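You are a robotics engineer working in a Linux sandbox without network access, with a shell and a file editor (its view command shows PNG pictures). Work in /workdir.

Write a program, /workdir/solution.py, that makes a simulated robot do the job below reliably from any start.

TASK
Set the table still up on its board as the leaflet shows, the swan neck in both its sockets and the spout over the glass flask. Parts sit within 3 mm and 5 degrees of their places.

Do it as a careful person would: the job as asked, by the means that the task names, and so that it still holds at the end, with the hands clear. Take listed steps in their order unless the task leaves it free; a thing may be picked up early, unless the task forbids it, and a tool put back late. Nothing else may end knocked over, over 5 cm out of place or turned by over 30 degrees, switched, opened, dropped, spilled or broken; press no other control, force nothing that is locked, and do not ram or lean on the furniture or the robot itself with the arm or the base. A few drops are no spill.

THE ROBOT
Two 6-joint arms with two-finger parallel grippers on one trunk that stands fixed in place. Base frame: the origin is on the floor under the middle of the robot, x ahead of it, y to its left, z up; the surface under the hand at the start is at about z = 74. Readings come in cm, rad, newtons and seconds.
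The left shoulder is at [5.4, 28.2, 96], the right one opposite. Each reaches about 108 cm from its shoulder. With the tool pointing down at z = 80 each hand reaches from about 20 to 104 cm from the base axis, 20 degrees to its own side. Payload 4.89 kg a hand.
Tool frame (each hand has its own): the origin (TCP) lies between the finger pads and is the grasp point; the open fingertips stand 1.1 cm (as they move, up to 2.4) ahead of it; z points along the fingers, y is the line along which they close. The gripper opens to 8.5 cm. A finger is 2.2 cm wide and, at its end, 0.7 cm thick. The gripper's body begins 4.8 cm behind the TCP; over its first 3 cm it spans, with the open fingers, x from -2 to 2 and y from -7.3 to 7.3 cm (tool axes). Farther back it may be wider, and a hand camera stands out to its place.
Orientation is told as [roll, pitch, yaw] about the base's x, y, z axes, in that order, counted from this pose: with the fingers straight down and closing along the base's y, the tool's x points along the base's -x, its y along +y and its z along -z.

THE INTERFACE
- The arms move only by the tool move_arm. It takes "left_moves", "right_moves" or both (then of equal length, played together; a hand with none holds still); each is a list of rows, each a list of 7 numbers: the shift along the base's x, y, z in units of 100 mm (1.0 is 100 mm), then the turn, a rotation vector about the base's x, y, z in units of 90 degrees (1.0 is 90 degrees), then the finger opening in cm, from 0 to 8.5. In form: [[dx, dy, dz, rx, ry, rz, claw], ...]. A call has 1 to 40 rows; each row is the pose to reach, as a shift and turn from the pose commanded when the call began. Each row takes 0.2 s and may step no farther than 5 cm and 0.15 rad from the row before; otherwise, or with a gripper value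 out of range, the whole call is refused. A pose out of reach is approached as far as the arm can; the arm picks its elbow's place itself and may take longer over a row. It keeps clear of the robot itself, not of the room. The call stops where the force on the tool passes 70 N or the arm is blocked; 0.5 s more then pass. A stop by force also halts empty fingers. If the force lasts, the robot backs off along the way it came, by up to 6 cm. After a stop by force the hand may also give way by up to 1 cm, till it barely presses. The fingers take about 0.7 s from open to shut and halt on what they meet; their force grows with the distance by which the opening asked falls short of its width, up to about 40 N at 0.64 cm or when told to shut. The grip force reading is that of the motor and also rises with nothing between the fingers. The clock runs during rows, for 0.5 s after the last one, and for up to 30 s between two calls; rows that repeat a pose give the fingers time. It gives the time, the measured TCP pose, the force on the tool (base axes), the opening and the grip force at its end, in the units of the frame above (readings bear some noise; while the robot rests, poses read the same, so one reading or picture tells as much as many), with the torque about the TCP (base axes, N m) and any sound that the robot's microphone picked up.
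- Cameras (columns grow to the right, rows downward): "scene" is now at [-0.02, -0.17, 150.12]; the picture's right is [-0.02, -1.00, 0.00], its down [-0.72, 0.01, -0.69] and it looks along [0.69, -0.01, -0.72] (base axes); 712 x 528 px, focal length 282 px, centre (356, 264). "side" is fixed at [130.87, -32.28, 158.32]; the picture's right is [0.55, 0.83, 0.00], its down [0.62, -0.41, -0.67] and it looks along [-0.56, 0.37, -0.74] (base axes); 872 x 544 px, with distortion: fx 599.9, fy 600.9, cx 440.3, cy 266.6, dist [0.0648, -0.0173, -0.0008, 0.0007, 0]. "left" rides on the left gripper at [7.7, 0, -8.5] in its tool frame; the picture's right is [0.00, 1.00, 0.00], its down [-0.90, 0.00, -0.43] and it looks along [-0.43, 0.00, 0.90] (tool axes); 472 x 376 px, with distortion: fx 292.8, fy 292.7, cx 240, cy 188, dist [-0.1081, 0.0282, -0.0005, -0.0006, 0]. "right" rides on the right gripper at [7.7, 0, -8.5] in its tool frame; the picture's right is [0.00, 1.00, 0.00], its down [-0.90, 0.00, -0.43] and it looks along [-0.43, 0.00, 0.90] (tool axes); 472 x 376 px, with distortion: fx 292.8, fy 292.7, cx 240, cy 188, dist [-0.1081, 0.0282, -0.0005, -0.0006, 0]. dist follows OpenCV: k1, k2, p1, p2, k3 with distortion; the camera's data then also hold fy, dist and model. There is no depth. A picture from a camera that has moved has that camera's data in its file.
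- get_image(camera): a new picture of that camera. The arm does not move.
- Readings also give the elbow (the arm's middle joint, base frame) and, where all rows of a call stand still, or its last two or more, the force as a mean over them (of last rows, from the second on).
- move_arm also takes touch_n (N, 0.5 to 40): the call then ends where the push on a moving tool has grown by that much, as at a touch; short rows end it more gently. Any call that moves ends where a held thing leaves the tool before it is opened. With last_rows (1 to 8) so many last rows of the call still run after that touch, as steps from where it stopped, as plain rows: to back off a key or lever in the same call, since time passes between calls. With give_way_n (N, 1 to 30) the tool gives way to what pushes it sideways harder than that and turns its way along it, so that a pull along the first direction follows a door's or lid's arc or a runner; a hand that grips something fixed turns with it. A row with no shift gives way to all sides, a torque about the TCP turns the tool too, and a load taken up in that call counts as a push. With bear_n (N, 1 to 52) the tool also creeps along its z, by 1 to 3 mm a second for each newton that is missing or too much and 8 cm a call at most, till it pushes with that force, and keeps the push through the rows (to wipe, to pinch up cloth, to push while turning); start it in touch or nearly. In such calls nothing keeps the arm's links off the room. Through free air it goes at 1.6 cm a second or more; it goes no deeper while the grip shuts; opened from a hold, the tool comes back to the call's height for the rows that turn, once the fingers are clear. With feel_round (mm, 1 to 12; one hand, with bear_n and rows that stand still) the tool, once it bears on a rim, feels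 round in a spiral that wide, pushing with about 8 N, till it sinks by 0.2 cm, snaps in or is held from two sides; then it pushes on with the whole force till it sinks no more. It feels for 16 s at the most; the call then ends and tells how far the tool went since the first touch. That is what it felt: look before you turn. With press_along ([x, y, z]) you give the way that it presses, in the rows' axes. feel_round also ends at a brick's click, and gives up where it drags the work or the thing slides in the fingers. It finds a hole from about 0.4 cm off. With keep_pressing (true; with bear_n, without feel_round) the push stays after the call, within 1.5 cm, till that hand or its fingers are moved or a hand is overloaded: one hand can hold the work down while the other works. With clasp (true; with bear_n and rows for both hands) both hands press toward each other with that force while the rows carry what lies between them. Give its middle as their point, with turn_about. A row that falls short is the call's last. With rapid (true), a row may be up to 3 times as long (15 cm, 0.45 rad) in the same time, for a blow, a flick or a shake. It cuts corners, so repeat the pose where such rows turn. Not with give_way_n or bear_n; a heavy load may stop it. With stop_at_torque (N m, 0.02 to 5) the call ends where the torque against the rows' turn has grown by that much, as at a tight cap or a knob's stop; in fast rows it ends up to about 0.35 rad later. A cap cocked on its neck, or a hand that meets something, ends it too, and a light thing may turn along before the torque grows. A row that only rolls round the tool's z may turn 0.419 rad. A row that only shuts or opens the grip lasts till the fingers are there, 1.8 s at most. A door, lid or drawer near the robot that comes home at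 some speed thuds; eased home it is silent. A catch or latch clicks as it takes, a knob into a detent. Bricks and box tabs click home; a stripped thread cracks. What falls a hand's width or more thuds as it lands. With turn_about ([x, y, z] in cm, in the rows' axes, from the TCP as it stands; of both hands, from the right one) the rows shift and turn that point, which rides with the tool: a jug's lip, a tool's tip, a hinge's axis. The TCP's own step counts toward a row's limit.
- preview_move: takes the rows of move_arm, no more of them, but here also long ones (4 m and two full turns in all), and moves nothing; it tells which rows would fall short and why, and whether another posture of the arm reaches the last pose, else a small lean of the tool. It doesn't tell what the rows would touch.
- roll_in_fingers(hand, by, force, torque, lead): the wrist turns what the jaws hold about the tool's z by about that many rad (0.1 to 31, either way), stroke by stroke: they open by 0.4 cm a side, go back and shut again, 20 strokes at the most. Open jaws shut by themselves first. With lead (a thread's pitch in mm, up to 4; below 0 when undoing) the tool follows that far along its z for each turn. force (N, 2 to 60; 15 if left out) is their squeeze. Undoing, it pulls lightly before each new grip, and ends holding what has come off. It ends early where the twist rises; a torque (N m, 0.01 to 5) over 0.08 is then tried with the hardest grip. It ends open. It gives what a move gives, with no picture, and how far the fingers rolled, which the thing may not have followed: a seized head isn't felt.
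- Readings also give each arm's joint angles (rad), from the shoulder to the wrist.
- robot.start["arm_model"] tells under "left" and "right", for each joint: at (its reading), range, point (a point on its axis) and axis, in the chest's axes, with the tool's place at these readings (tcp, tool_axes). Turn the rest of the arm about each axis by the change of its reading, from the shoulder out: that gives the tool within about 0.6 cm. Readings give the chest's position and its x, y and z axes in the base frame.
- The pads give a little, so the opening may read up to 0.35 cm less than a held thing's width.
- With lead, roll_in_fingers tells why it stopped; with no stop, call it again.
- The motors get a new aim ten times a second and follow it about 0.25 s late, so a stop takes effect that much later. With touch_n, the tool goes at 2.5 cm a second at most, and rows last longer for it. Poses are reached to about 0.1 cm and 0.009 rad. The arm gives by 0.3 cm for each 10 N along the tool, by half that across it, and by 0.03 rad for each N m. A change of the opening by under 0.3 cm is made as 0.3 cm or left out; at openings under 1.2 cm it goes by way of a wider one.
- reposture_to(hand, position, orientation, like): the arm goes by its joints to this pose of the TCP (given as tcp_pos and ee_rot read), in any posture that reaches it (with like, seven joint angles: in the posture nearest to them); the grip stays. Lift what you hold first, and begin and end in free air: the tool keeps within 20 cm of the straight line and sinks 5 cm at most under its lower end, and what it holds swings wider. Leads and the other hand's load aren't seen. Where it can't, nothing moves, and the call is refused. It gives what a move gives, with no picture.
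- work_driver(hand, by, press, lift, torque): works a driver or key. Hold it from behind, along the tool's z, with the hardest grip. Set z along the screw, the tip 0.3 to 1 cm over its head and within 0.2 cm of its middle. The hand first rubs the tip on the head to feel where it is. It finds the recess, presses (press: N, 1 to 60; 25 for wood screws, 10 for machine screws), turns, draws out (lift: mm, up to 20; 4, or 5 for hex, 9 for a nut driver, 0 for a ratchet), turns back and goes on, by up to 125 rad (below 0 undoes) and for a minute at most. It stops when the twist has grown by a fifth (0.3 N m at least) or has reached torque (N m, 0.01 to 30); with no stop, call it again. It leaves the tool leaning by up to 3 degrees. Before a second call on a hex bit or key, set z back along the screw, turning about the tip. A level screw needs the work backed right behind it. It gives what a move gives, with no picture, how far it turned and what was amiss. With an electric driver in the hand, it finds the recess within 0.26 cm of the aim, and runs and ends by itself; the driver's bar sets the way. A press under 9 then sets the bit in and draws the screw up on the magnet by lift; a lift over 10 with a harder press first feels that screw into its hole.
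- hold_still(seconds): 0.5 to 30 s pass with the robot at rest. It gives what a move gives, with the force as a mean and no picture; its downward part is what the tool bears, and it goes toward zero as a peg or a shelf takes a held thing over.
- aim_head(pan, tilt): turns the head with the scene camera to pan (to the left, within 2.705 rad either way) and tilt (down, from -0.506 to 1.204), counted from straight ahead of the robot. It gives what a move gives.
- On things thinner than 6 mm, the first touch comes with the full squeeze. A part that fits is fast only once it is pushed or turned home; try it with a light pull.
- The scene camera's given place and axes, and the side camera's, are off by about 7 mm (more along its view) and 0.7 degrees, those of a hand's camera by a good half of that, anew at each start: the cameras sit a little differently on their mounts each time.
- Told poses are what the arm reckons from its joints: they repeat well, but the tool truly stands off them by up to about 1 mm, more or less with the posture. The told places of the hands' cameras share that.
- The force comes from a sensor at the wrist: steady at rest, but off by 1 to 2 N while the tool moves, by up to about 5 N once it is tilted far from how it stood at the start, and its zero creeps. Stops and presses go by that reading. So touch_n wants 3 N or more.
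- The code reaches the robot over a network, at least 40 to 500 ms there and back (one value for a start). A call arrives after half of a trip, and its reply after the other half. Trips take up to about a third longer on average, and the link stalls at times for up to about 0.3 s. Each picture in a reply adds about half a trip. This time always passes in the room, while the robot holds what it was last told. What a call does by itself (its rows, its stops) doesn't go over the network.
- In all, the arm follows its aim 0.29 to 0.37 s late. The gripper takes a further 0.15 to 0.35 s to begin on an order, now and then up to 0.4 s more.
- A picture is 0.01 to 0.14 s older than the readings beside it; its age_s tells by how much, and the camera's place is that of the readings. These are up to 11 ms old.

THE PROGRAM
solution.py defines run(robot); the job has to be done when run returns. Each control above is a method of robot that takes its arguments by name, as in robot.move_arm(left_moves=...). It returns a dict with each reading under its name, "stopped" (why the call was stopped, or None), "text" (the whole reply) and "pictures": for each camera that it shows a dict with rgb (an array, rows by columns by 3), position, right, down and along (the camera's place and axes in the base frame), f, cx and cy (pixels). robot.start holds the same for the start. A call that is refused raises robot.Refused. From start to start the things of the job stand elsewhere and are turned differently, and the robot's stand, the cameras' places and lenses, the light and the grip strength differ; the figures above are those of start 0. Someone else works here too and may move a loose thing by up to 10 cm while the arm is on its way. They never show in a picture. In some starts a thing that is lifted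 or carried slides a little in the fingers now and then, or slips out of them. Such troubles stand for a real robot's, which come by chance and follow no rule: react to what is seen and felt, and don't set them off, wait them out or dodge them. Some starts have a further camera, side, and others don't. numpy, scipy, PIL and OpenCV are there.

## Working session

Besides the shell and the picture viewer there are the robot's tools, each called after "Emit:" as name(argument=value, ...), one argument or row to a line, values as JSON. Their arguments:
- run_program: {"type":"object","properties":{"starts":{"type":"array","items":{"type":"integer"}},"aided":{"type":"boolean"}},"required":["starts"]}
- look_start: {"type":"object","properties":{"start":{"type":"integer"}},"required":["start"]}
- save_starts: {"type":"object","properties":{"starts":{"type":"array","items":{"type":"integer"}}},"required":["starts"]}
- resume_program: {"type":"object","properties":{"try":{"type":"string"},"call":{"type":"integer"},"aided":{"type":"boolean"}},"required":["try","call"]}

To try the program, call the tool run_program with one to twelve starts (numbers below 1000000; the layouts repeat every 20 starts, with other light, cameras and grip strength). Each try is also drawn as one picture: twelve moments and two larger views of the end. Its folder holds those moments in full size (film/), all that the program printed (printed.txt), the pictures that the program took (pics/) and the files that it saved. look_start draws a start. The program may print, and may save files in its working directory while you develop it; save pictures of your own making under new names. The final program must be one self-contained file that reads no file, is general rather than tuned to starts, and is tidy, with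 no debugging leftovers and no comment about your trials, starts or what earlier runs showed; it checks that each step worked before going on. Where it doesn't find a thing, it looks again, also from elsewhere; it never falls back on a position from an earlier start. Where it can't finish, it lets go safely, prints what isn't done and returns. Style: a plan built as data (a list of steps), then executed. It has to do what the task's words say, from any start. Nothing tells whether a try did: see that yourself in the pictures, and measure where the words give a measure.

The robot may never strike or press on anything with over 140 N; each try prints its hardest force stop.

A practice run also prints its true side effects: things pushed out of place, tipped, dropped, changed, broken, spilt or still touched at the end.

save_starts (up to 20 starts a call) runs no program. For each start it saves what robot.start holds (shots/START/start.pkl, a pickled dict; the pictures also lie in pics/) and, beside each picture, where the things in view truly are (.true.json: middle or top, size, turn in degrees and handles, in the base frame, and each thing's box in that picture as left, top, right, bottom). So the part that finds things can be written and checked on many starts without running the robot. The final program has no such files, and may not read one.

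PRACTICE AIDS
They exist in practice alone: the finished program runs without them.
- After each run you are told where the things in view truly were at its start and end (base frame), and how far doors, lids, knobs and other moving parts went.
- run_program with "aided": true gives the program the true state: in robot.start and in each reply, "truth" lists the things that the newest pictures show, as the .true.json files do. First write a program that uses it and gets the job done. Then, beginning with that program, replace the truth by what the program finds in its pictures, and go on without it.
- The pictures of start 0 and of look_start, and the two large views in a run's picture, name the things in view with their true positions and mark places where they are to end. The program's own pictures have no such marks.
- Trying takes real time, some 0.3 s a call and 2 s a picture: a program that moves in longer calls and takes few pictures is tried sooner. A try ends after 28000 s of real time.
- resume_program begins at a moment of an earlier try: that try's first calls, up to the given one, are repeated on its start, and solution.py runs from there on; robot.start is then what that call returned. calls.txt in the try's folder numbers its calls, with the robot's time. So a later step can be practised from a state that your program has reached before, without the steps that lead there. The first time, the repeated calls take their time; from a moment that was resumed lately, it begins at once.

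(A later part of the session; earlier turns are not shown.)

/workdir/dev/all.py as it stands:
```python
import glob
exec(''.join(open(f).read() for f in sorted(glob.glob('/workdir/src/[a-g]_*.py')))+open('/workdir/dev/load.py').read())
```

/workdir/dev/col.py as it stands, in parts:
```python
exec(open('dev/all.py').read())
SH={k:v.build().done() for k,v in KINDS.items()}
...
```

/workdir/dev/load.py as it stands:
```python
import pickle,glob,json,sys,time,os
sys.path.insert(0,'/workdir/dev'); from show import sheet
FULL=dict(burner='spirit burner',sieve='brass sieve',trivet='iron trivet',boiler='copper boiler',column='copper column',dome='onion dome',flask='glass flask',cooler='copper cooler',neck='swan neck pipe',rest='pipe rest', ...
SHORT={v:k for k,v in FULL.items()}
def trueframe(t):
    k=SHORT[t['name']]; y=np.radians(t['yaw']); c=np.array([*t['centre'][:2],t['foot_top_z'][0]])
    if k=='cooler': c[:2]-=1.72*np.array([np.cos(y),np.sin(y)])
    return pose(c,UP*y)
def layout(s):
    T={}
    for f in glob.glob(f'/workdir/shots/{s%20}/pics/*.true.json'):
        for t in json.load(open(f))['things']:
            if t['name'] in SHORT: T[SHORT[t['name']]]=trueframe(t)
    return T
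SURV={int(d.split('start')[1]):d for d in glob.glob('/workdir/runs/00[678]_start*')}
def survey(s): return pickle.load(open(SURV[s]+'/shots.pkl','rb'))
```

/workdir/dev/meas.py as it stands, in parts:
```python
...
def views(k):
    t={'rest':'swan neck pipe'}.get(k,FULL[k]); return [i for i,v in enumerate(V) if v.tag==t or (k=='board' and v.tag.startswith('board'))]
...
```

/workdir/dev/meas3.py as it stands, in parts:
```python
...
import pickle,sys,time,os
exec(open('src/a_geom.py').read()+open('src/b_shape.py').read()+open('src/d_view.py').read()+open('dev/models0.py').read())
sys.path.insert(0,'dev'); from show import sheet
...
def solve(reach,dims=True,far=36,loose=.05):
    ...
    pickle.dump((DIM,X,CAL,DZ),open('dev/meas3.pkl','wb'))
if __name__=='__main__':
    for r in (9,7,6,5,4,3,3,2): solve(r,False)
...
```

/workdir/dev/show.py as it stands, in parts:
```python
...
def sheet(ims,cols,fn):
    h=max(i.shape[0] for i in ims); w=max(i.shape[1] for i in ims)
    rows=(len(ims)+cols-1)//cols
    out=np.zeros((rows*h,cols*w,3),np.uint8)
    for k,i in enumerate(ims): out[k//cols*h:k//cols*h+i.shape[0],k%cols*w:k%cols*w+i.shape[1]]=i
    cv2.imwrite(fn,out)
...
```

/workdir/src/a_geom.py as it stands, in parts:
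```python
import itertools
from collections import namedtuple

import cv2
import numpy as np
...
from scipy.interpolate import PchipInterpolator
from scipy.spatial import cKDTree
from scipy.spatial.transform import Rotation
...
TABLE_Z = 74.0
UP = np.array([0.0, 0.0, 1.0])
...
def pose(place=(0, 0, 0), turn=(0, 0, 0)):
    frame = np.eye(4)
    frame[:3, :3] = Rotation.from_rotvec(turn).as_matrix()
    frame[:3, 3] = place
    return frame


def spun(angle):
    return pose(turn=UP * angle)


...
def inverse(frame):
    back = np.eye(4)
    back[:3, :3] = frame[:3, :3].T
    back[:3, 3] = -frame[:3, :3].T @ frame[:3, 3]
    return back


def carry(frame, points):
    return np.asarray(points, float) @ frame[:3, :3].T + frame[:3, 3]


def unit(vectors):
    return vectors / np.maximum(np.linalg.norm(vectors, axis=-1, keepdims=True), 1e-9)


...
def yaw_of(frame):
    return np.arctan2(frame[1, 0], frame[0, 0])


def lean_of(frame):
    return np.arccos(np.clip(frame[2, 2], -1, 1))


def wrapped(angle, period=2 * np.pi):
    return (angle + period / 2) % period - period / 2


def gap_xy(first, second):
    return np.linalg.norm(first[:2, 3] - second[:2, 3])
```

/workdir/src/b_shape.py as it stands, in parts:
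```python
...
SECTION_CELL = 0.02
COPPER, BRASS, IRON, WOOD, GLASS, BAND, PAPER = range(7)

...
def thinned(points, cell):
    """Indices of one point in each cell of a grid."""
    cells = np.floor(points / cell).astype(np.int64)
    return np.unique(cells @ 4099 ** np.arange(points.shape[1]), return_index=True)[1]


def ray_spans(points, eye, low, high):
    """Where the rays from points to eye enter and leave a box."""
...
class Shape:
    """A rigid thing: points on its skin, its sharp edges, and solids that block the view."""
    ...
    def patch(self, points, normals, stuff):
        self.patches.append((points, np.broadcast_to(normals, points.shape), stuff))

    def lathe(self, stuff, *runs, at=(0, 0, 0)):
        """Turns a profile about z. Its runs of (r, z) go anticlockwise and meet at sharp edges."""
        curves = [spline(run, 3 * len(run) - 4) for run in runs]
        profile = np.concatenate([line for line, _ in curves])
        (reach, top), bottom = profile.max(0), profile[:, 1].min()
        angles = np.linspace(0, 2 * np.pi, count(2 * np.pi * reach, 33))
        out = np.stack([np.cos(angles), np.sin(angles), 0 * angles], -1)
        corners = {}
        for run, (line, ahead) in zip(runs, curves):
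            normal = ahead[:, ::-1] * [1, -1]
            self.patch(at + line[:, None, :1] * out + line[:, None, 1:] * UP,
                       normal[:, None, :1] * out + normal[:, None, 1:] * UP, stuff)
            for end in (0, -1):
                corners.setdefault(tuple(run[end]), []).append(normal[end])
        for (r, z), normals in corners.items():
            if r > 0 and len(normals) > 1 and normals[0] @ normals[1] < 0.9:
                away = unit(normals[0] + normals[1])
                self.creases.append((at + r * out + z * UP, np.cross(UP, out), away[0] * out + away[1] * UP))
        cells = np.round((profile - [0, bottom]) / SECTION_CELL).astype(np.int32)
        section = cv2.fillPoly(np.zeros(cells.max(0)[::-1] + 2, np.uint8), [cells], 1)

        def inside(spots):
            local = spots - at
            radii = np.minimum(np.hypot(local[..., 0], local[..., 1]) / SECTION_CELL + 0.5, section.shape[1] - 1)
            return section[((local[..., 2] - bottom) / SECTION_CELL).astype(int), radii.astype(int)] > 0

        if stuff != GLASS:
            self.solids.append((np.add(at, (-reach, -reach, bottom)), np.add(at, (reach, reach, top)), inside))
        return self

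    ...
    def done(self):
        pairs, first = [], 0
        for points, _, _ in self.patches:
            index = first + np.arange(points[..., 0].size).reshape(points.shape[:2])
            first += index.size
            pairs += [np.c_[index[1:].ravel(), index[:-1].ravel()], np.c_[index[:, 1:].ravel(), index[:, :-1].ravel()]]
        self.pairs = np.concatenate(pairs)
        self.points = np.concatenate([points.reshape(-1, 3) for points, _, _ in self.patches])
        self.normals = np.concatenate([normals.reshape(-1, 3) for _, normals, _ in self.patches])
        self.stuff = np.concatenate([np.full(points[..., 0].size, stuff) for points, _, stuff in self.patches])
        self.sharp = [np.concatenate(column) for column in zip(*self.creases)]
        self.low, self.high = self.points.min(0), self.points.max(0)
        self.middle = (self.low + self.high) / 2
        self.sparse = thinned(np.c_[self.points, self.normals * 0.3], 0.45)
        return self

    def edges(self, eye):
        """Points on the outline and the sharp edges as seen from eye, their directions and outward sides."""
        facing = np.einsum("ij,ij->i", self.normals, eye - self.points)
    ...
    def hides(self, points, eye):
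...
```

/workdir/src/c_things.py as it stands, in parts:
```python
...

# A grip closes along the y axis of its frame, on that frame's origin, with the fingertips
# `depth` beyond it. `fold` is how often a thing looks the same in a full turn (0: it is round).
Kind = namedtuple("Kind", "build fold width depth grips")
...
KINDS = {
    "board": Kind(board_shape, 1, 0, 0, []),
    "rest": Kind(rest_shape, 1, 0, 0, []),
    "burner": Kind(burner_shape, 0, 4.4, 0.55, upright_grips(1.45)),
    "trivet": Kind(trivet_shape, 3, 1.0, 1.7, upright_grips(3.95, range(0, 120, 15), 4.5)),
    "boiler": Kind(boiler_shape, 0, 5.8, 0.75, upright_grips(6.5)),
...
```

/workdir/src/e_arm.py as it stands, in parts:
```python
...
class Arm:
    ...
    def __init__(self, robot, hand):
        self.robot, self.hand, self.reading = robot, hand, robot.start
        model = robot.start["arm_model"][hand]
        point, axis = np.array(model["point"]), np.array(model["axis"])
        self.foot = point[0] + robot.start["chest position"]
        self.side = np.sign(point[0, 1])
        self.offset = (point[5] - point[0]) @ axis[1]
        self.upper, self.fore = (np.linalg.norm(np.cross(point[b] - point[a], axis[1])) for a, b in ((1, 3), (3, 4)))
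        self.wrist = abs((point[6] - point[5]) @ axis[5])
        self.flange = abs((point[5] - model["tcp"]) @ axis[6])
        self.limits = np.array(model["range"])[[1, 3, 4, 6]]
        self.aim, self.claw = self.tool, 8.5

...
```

View /workdir/dev/a.png

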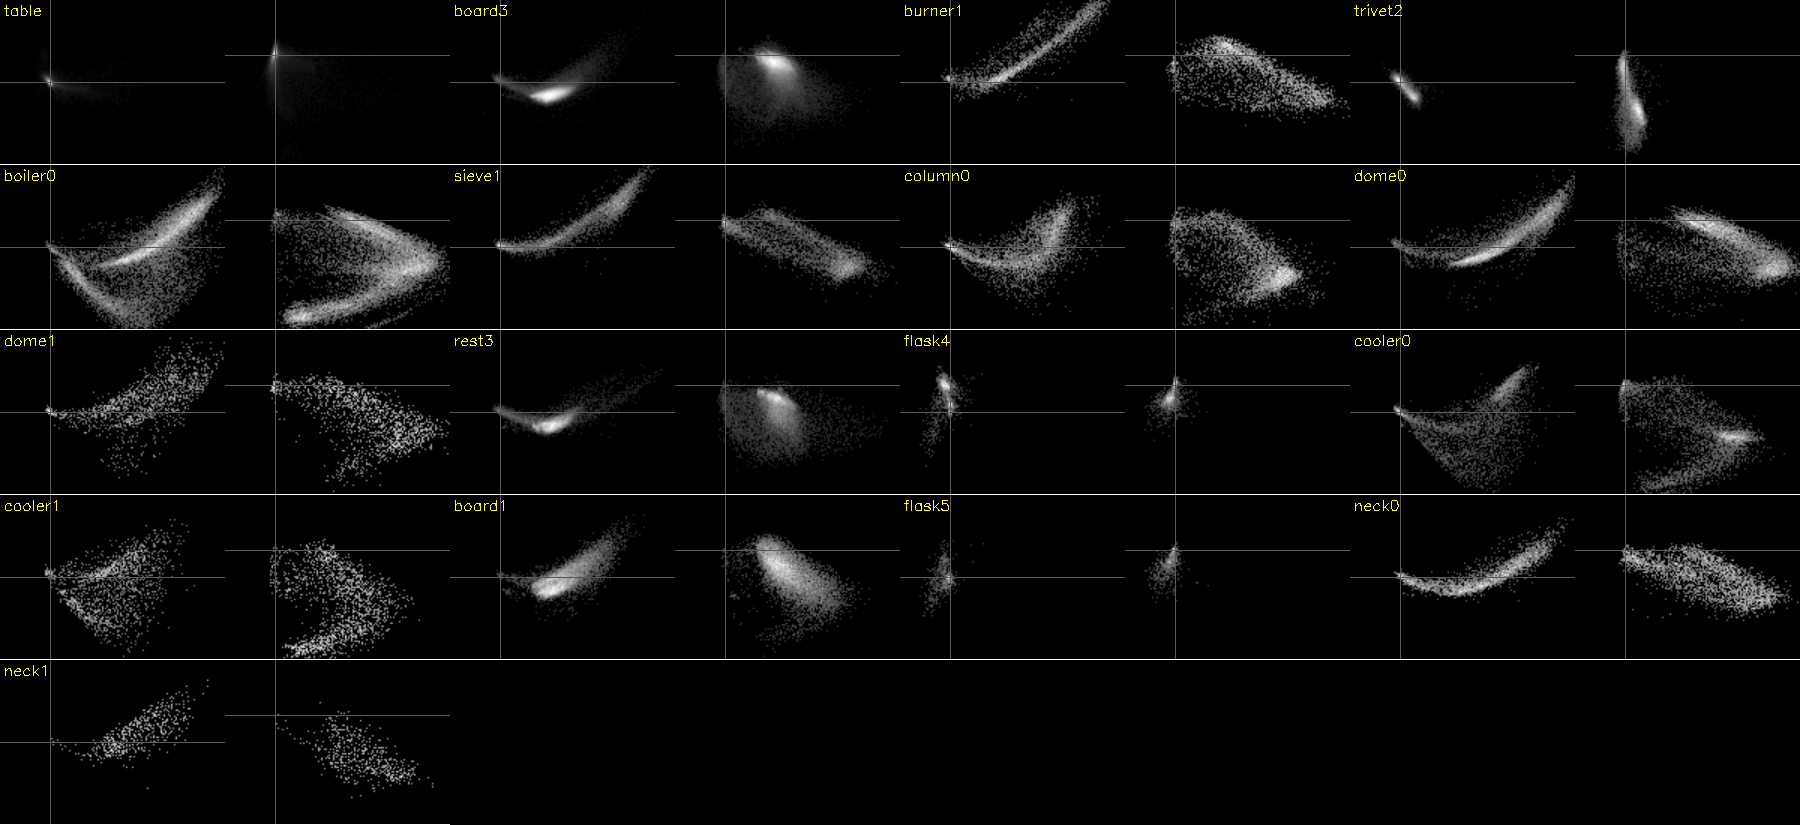

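```bash
cd /workdir; python - <<'E'
import re
s=open('src/b_shape.py').read()
s=s.replace("COPPER, BRASS, IRON, WOOD, GLASS, BAND, PAPER = range(7)","TABLE, METAL, IRON, WOOD, GLASS, PAPER, UNSEEN = range(7)")
s=s.replace("""        if stuff != GLASS:
            self.solids""","""        if stuff not in (GLASS, UNSEEN):
            self.solids""")
s=s.replace("""        self.sharp = [np.concatenate(column) for column in zip(*self.creases)]
        self.low, self.high = self.points.min(0), self.points.max(0)
        self.middle = (self.low + self.high) / 2
""","""        self.sharp = [np.concatenate(column) for column in zip(*self.creases)]
        self.middle = (self.points.min(0) + self.points.max(0)) / 2
        self.radius = np.linalg.norm(self.points - self.middle, axis=1).max()
""")
open('src/b_shape.py','w').write(s)
s=open('src/c_things.py').read()
s=s.replace('COPPER','METAL').replace('BRASS','METAL').replace('BAND','UNSEEN')
s=s.replace('''# A grip closes''','''def leaflet_shape():
    """The sheet leans back from its foot line; its stand fills the wedge behind it."""
    foot, slope = np.array([0, -9.65, 0]), np.array([0, 0.454, 0.891])
    across, up = np.linspace(-21, 21, 43)[:, None, None] * [1, 0, 0], np.linspace(0, 29.7, 31)[:, None]
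    shape = Shape()
    shape.patch(foot + across + up * slope, np.cross([1, 0, 0], slope), PAPER)
    for share in np.linspace(0.1, 0.8, 8):
        shape.patch(foot + 0.75 * across + up * slope * (1 - share) + [0, 19.3 * share, 0], UP, UNSEEN)
    return shape


# A grip closes''')
s=s.replace('''    "rest": Kind''','''    "leaflet": Kind(leaflet_shape, 1, 0, 0, []),
    "rest": Kind''')
s+='''SHAPES = {name: kind.build().done() for name, kind in KINDS.items()}
'''
open('src/c_things.py','w').write(s)
E
cat > src/d_view.py <<'E'


# ---------------------------------------------------------------- pictures

PIXEL_SHIFT = 0.0


def ramp(values, zero, one):
    return np.clip((values - zero) / (one - zero), 0, 1)


def sample(image, pixels):
    pixels = pixels.astype(np.float32)
    return cv2.remap(image, pixels[..., 0], pixels[..., 1], cv2.INTER_LINEAR, borderMode=cv2.BORDER_REPLICATE)


def finger_tip(opening):
    """How far the fingertips stand ahead of the TCP."""
    return np.sqrt(5.7 ** 2 - (opening / 2 - 0.6) ** 2) - 3.28


def finger_boxes(opening):
    tip, half = finger_tip(opening), opening / 2
    boxes = [((-1.1, half, tip - 3.8), (1.1, half + 0.8, tip)),
             ((-1.1, half + 0.8, tip - 3.8), (1.1, half + 1.5, tip - 1.5)),
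             ((-2.0, min(half, 2.0), -7.8), (2.0, half + 3.0, tip - 3.8))]
    boxes += [((low[0], -high[1], low[2]), (high[0], -low[1], high[2])) for low, high in boxes]
    return np.array(boxes)


class Camera:
    """What is known of a camera: its true pose in its told frame, and how the table's paint looks to it."""

    def __init__(self):
        self.mount = np.eye(4)
        self.certainty = np.diag(np.repeat([0.45, 0.008], 3) ** -2.0)
        self.paint = np.array([5.05, -0.14, 0.075])


class View:
    """One picture with its camera, and the hand that carries it, if any."""

    def __init__(self, picture, camera, tool=None, opening=8.5):
        axes = np.stack([picture["right"], picture["down"], picture["along"]], 1)
        self.told = pose(picture["position"], Rotation.from_matrix(axes).as_rotvec())
        self.camera, self.tool, self.opening = camera, tool, opening
        self.focal = np.array([picture["f"], picture.get("fy", picture["f"])])
        self.centre = np.array([picture["cx"], picture["cy"]]) + PIXEL_SHIFT
        self.lens = np.array(picture.get("dist", np.zeros(5)), float)
        self.rgb = np.asarray(picture["rgb"])[..., :3]
        self.size = np.array(self.rgb.shape[1::-1])
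        r, g, b = np.moveaxis(np.log(cv2.GaussianBlur(self.rgb.astype(np.float32), (0, 0), 0.6) + 25), 2, 0)
        self.tones = np.dstack([(r + 2 * g + b) / 4, (r - b) * 0.9, (g - (r + b) / 2) * 1.2])

    @property
    def frame(self):
        return self.told @ self.camera.mount

    @cached_property
    def stuffs(self):
        """For each pixel how much it looks like each stuff; the last layer is 0 where the hand hides the room."""
        small = cv2.resize(self.tones, None, fx=0.25, fy=0.25, interpolation=cv2.INTER_AREA)
        rays = (np.moveaxis(np.indices(small.shape[1::-1]).T, 2, 2).reshape(-1, 2) * 4 + 1.5 - self.centre) / self.focal
        rays = np.c_[cv2.undistortPoints(rays[:, None], np.eye(3), self.lens)[:, 0], np.ones(len(rays))]
        free = ~self.behind_fingers(carry(self.frame, 40 * rays))
        tones, paint = small.reshape(-1, 3)[free], self.camera.paint
        for width in (0.12, 0.08, 0.05):
            alike = tones[(np.abs(tones - paint) < np.array([8, 1, 0.5]) * width).all(1)]
            paint = np.median(alike, 0) if len(alike) > 500 else paint
        self.camera.paint = (self.camera.paint + paint) / 2
        light, warm, green = np.moveaxis(self.tones - paint, 2, 0)
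        wood = ramp(warm, 0.2, 0.35) * ramp(warm, 0.9, 0.7) * ramp(green, 0.05, 0) * ramp(light, -1.3, -0.9)
        glass = ramp(green, 0.04, 0.1) * ramp(warm, 0.16, 0.06)
        paper = ramp(green, -0.02, -0.05) * ramp(warm, 0.04, 0.1) * ramp(warm, 0.42, 0.3) * ramp(light, -0.9, -0.6)
        metal = np.maximum(ramp(warm, 0.15, 0.4) * (1 - 0.45 * wood), 0.7 * ramp(light, -1.1, -1.5))
        iron = ramp(light, -0.45, -0.8) * ramp(warm, 0.35, 0.2)
        table = ramp(warm, 0.25, 0.1) * ramp(light, -0.95, -0.55) * (1 - glass) * (1 - paper)
        free = cv2.resize(free.reshape(small.shape[:2]).astype(np.float32), tuple(self.size))
        return (np.dstack([table, metal, iron, wood, glass, paper, 1 + 0 * table]) * free[..., None]).astype(np.float32)

    def project(self, points):
        local = carry(inverse(self.frame), points)
        flat = np.clip(local[..., :2] / np.maximum(local[..., 2:], 0.1), -3, 3)
        x, y = flat[..., 0], flat[..., 1]
        k1, k2, p1, p2, k3 = self.lens
        rr = np.minimum(x * x + y * y, 2.0)
        gain = 1 + rr * (k1 + rr * (k2 + rr * k3))
        curved = np.stack([x * gain + 2 * p1 * x * y + p2 * (rr + 2 * x * x),
                           y * gain + 2 * p2 * x * y + p1 * (rr + 2 * y * y)], -1)
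        return curved * self.focal + self.centre

    def within(self, pixels, margin=0):
        return ((pixels >= margin) & (pixels <= self.size - 1 - margin)).all(-1)

    def behind_fingers(self, points):
        hidden = np.zeros(len(points), bool)
        if self.tool is not None:
            back = inverse(self.tool)
            local, eye = carry(back, points), carry(back, self.frame[:3, 3])
            for low, high in finger_boxes(self.opening):
                near, far = ray_spans(local, eye, low - 0.15, high + 0.15)
                hidden |= far > near
        return hidden

    def shows(self, points, things):
        """Which points are hidden neither by the hand nor by the things."""
        eye = self.frame[:3, 3]
        seen = ~self.behind_fingers(points)
        for name, frame in things.items():
            back, shape = inverse(frame), SHAPES[name]
            local, local_eye = carry(back, points), carry(back, eye)
            off_ray = np.linalg.norm(np.cross(shape.middle - local_eye, unit(local - local_eye)), axis=1)
            asked = seen & (off_ray < shape.radius)
            if asked.any():
                seen[asked] = ~shape.hides(local[asked], local_eye)
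        return seen

    def outline(self, name, things, spacing=3.0):
        """The visible edge points of one of the things (its own frame) and their normals in the picture."""
        shape, frame = SHAPES[name], things[name]
        middle = carry(frame, shape.middle)
        extent = shape.radius * self.focal[0] / np.linalg.norm(middle - self.frame[:3, 3])
        if not self.within(self.project(middle), -1.5 * extent):
            return np.zeros((0, 3)), np.zeros((0, 2))
        points, along, away = shape.edges(carry(inverse(frame), self.frame[:3, 3]))
        pixels = self.project(carry(frame, points))
        keep = np.flatnonzero(self.within(pixels, 4))
        keep = keep[thinned(np.c_[pixels[keep], carry(inverse(self.frame) @ frame, points[keep])[:, 2] * 6], spacing)]
        keep = keep[self.shows(carry(frame, points[keep] + 0.06 * away[keep]), things)]
        tangent = unit(self.project(carry(frame, points[keep] + 0.01 * along[keep])) - pixels[keep])
        return points[keep], tangent[:, ::-1] * [1, -1]

    def nearest_edges(self, pixels, normals, reach):
        """How far along each normal the best edge lies, and how much to trust it."""
        span = int(np.ceil(reach * 1.5)) + 1
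        steps = np.arange(-span - 0.5, span + 0.75, 0.5)
        lines = pixels[:, None] + steps[:, None] * normals[:, None]
        sideways = normals[:, None, ::-1] * [1, -1]
        tones = sum(sample(self.tones, lines + side * sideways) for side in (-1.3, 0, 1.3)) / 3
        strength = np.linalg.norm(tones[:, 2:] - tones[:, :-2], axis=-1)
        before, here, after, steps = strength[:, :-2], strength[:, 1:-1], strength[:, 2:], steps[2:-2]
        merit = np.sqrt(here) * ((here > before) & (here >= after)) * np.exp(-0.5 * (steps / reach) ** 2)
        best = np.arange(len(pixels)), merit.argmax(1)
        bend = np.minimum(before[best] - 2 * here[best] + after[best], -1e-6)
        offsets = steps[best[1]] + np.clip(0.25 * (before[best] - after[best]) / bend, -0.5, 0.5)
        return offsets, ramp(here[best], 0.015, 0.085) * (merit[best] > 0)
E
cat > src/d_wfind.py <<'E'


# ---------------------------------------------------------------- finding and measuring

CELL = 0.5
LEVEL = 1.5
WIDE, CLOSE = (9, 7, 5, 4, 3, 2, 1.5), (4, 3, 2, 1.5, 1.5)

# How a thing may differ from its guess: spreads of three shifts and three turns in the anchor's frame.
Leeway = namedtuple("Leeway", "anchor spreads")


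def standing(name, frame, shift=2.0, turn=0.3, height=0.02, lean=0.0):
    turn = 0.0 if KINDS[name].fold == 0 and lean_of(frame) < 0.3 else turn
    return Leeway(pose(frame[:3, 3]), np.array([shift, shift, height, lean, lean, turn]))


def twist_rows(frame, points, gradients):
    """How the pixel offsets change as the points are shifted and turned in the given frame."""
    return np.c_[gradients @ frame[:3, :3], np.cross(points - frame[:3, 3], gradients) @ frame[:3, :3]]


def fit(views, things, leeways, reaches=WIDE, learn=False):
    """Lays the edges of the things with a leeway on those in the views. Gives their poses.

    With learn, the cameras' mounts are corrected along with them.
    """
    cameras = list({id(view.camera): view.camera for view in views}.values()) if learn else []
    slots = {key: slice(6 * index, 6 * index + 6) for index, key in enumerate([*leeways, *cameras])}
    scales = np.concatenate([leeway.spreads for leeway in leeways.values()] + [np.ones(6)] * len(cameras))
    prior = block_diag(np.eye(6 * len(leeways)), *[camera.certainty for camera in cameras])
    state, placed, mounts = np.zeros(len(scales)), dict(things), [camera.mount for camera in cameras]
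    for reach in reaches:
        normal, pull = prior.copy(), -prior @ state
        for view, name in itertools.product(views, leeways):
            points, normals = view.outline(name, placed, 2 + reach / 2)
            if len(points) < 12:
                continue
            points = carry(placed[name], points)
            pixels = view.project(points)
            offsets, trust = view.nearest_edges(pixels, normals, reach)
            weights = 0.2 * trust / (1 + (2 * offsets / reach) ** 2) ** 2
            gradients = np.stack([((view.project(points + 1e-3 * axis) - pixels) * normals).sum(1) * 1e3
                                  for axis in np.eye(3)], 1)
            rows = np.zeros((len(points), len(state)))
            rows[:, slots[name]] = twist_rows(placed[name] @ inverse(things[name]) @ leeways[name].anchor,
                                              points, gradients)
            if learn:
                rows[:, slots[view.camera]] = -twist_rows(view.frame, points, gradients)
            rows *= scales
            normal += rows.T @ (rows * weights[:, None])
            pull += rows.T @ (weights * offsets)
        state += np.linalg.solve(normal, pull)
        moves = {key: pose(*np.split((state * scales)[slot], 2)) for key, slot in slots.items()}
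        for name, (anchor, _) in leeways.items():
            placed[name] = anchor @ moves[name] @ inverse(anchor) @ things[name]
        for camera, mount in zip(cameras, mounts):
            camera.mount = mount @ moves[camera]
    for camera in cameras:
        doubt = np.linalg.inv(normal)[slots[camera], slots[camera]]
        camera.certainty = np.linalg.inv(doubt + np.diag(np.repeat([0.01, 0.0003], 3) ** 2))
    return {name: placed[name] for name in leeways}


def agreement(views, things, name):
    """How well the views bear out a thing at its pose: edges, colours, and how much of it they show."""
    shape, frame = SHAPES[name], things[name]
    index = shape.sparse[shape.stuff[shape.sparse] != UNSEEN]
    index = index[::1 + len(index) // 400]
    skin, outward = carry(frame, (shape.points + 0.1 * shape.normals)[index]), shape.normals[index] @ frame[:3, :3].T
    edges, colours = [np.zeros(0)], [np.zeros(0)]
    for view in views:
        points, normals = view.outline(name, things)
        if len(points) < 12:
            continue
        offsets, trust = view.nearest_edges(view.project(carry(frame, points)), normals, 1.5)
        edges.append(np.sqrt(trust) * np.exp(-0.5 * (offsets / 0.9) ** 2))
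        seen = view.within(view.project(skin)) & ((outward * unit(view.frame[:3, 3] - skin)).sum(1) > 0.35)
        seen[seen] = view.shows(skin[seen], things)
        columns, rows = np.round(view.project(skin[seen])).astype(int).T
        colours.append(view.stuffs[rows, columns, shape.stuff[index[seen]]])
    edges, colours = np.concatenate(edges), np.concatenate(colours)
    return edges.sum() / (len(edges) + 5), colours.sum() / (len(colours) + 2), len(edges)


class Chart:
    """What the views show above each spot of the table, level by level."""

    def __init__(self, views, low=(25, -72), high=(125, 72)):
        self.views, self.levels = views, {}
        self.spots = np.stack(np.meshgrid(*[np.arange(a, b, CELL) for a, b in zip(low, high)], [TABLE_Z],
                                          indexing="ij"), -1)[:, :, 0]

    def level(self, index):
        if index not in self.levels:
            total = np.zeros((*self.spots.shape[:2], UNSEEN + 1), np.float32)
            for view in self.views:
                pixels = view.project(self.spots + UP * index * LEVEL)
                layers = np.dstack([sample(view.stuffs[..., :4].copy(), pixels), sample(view.stuffs[..., 4:].copy(), pixels)])
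                total += layers * view.within(pixels)[..., None]
            self.levels[index] = total / (total[..., -1:] + 0.15)
        return self.levels[index]

    def votes(self, name, stance):
        """For each spot, how much it looks as if the thing stood there with bare table round it."""
        shape = SHAPES[name]
        points, stuff = carry(stance, shape.points[shape.sparse]), shape.stuff[shape.sparse]
        half = int(np.abs(points[:, :2]).max() / CELL) + 7
        cells = np.round(points[:, :2] / CELL).astype(int) + half
        levels = np.round(points[:, 2] / LEVEL).astype(int)
        voting = (stuff != UNSEEN) & ((shape.normals[shape.sparse] @ stance[2, :3]) > -0.5)
        weights = shape.weights[shape.sparse] * voting
        inside = 0
        for level, kind in set(zip(levels[voting], stuff[voting])):
            kernel, chosen = np.zeros((2 * half + 1,) * 2, np.float32), (levels == level) & (stuff == kind)
            np.add.at(kernel, tuple(cells[chosen].T), weights[chosen] / weights.sum())
            inside = inside + cv2.filter2D(self.level(level)[..., kind], -1, kernel, borderType=cv2.BORDER_CONSTANT)
        bare = np.ones((2 * half + 1,) * 2, bool)
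        bare[tuple(cells.T)] = False
        distance = ndimage.distance_transform_edt(ndimage.binary_opening(bare)) * CELL
        ring = ((distance > 0.6) & (distance < 2.2)).astype(np.float32)
        around = cv2.filter2D(self.level(0)[..., TABLE], -1, ring / ring.sum(), borderType=cv2.BORDER_CONSTANT)
        return inside * (0.15 + around)

    def guesses(self, name, stance=np.eye(4), most=4):
        """The likeliest poses of a thing that stands on the table in the given way, best first."""
        fold = KINDS[name].fold if lean_of(stance) < 0.3 else 1
        steps = 1 if fold == 0 else (90 if SHAPES[name].radius > 9 else 36) // fold
        stances = [spun(2 * np.pi * step / steps / max(fold, 1)) @ stance for step in range(steps)]
        votes = np.stack([self.votes(name, turned) for turned in stances])
        peaks = votes == ndimage.maximum_filter(votes, (1 + steps // 6, 9, 9), mode="wrap")
        found = np.argwhere(peaks & (votes > max(0.55 * votes.max(), 0.08)))
        found = found[np.argsort(-votes[tuple(found.T)])[:most]]
        return [(votes[turn, row, column], pose(self.spots[row, column]) @ stances[turn]) for turn, row, column in found]
E
python - <<'E'
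s=open('/workdir/src/a_geom.py').read()
s=s.replace("from collections import namedtuple\n","from collections import namedtuple\nfrom functools import cached_property\n").replace("from scipy.spatial import cKD","from scipy.linalg import block_diag\nfrom scipy.spatial import cKD")
open('/workdir/src/a_geom.py','w').write(s)
s=open('/workdir/src/b_shape.py').read()
s=s.replace("""        self.sparse = thinned(np.c_[self.points, self.normals * 0.3], 0.45)
""","""        self.sparse = thinned(np.c_[self.points, self.normals * 0.3], 0.45)
        self.weights = np.zeros(len(self.points))
        crowd = cKDTree(self.points[self.sparse]).query_ball_point(self.points[self.sparse], 2.0, return_length=True)
        self.weights[self.sparse] = 1 / crowd
""")
open('/workdir/src/b_shape.py','w').write(s)
E
cat > dev/det.py <<'E'
exec(open('dev/all.py').read())
def views_of(s):
    cams={k:Camera() for k in('left','right','scene')}
    return cams,[View(p,cams[p['cam']],p['tool']) for p in survey(s)]
def err(k,f,T):
    if k not in T: return np.nan,np.nan
    fold=KINDS[k].fold
    return gap_xy(f,T[k]), 0 if not fold else np.degrees(wrapped(yaw_of(f)-yaw_of(T[k]),2*np.pi/fold))
if __name__=='__main__':
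  for s in map(int,sys.argv[1:]):
    t=time.time(); cams,V=views_of(s); T=layout(s); C=Chart(V)
    print('start',s)
    for k in KINDS:
        G=C.guesses(k)
        print('  ',k.ljust(8),' | '.join('%.2f %.1f %.0f'%(v,*err(k,f,T)) for v,f in G))
    print(time.time()-t)
    sheet([cv2.resize((255*C.level(l)[::-1,::-1,k].clip(0,1)).astype(np.uint8),None,fx=1.6,fy=1.6)[...,None].repeat(3,2) for l,k in((0,0),(1,1),(3,1),(3,2),(1,3),(1,4),(1,5),(8,5))],4,'dev/a.png')
E
python dev/det.py 20 33
```

```text
start 20
   board    0.64 0.3 0 | 0.62 0.2 -180 | 0.44 13.9 172 | 0.40 11.1 92
   leaflet  0.37 18.5 179 | 0.35 9.3 179 | 0.34 1.8 3 | 0.33 11.8 151
   rest     0.63 0.3 3 | 0.55 28.7 -97 | 0.53 28.5 83 | 0.53 26.6 -49
   burner   0.70 21.8 0 | 0.65 38.3 0 | 0.61 32.4 0 | 0.60 58.4 0
   trivet   0.58 0.2 6 | 0.55 49.7 -34 | 0.55 76.2 -24 | 0.53 80.6 -34
   boiler   0.60 0.4 0 | 0.40 56.7 0 | 0.34 37.4 0 | 0.34 35.5 0
   sieve    0.77 0.4 0 | 0.65 17.3 0 | 0.60 41.4 0 | 0.59 37.2 0
   column   0.61 56.9 0 | 0.54 0.1 0 | 0.51 74.4 0 | 0.41 23.4 0
   dome     0.70 0.2 0 | 0.61 57.1 0 | 0.56 19.0 0 | 0.52 37.9 0
   flask    0.32 0.7 0
   cooler   0.60 0.2 -2 | 0.58 0.2 -162 | 0.58 0.2 138 | 0.57 0.2 78
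   neck     0.59 93.8 -115 | 0.59 93.7 85 | 0.58 94.6 -105 | 0.58 94.2 55
14.02174162864685
start 33
   board    0.71 0.4 0 | 0.68 0.3 -180 | 0.43 10.7 92 | 0.40 9.0 80
   leaflet  0.35 nan nan | 0.35 nan nan | 0.34 nan nan | 0.34 nan nan
   rest     0.60 37.3 -177 | 0.60 0.6 3 | 0.59 27.4 3 | 0.57 27.8 -177
   burner   0.70 0.1 0 | 0.69 27.0 0 | 0.66 16.1 0 | 0.66 35.7 0
   trivet   0.60 0.3 -5 | 0.52 70.7 -35 | 0.52 74.0 -15 | 0.52 79.2 -15
   boiler   0.70 0.4 0 | 0.44 65.4 0
   sieve    0.75 15.9 0 | 0.74 10.7 0 | 0.72 0.2 0 | 0.65 50.3 0
   column   0.61 60.2 0 | 0.58 0.2 0 | 0.55 55.4 0 | 0.48 20.2 0
   dome     0.71 0.1 0 | 0.67 61.0 0 | 0.59 39.6 0 | 0.58 55.3 0
   flask    0.33 0.6 0
   cooler   0.57 0.8 78 | 0.57 63.5 -132 | 0.57 0.8 -2 | 0.56 0.5 -162
   neck     0.62 93.1 113 | 0.61 92.7 -87 | 0.58 19.5 103 | 0.57 92.9 73
13.354599952697754
```

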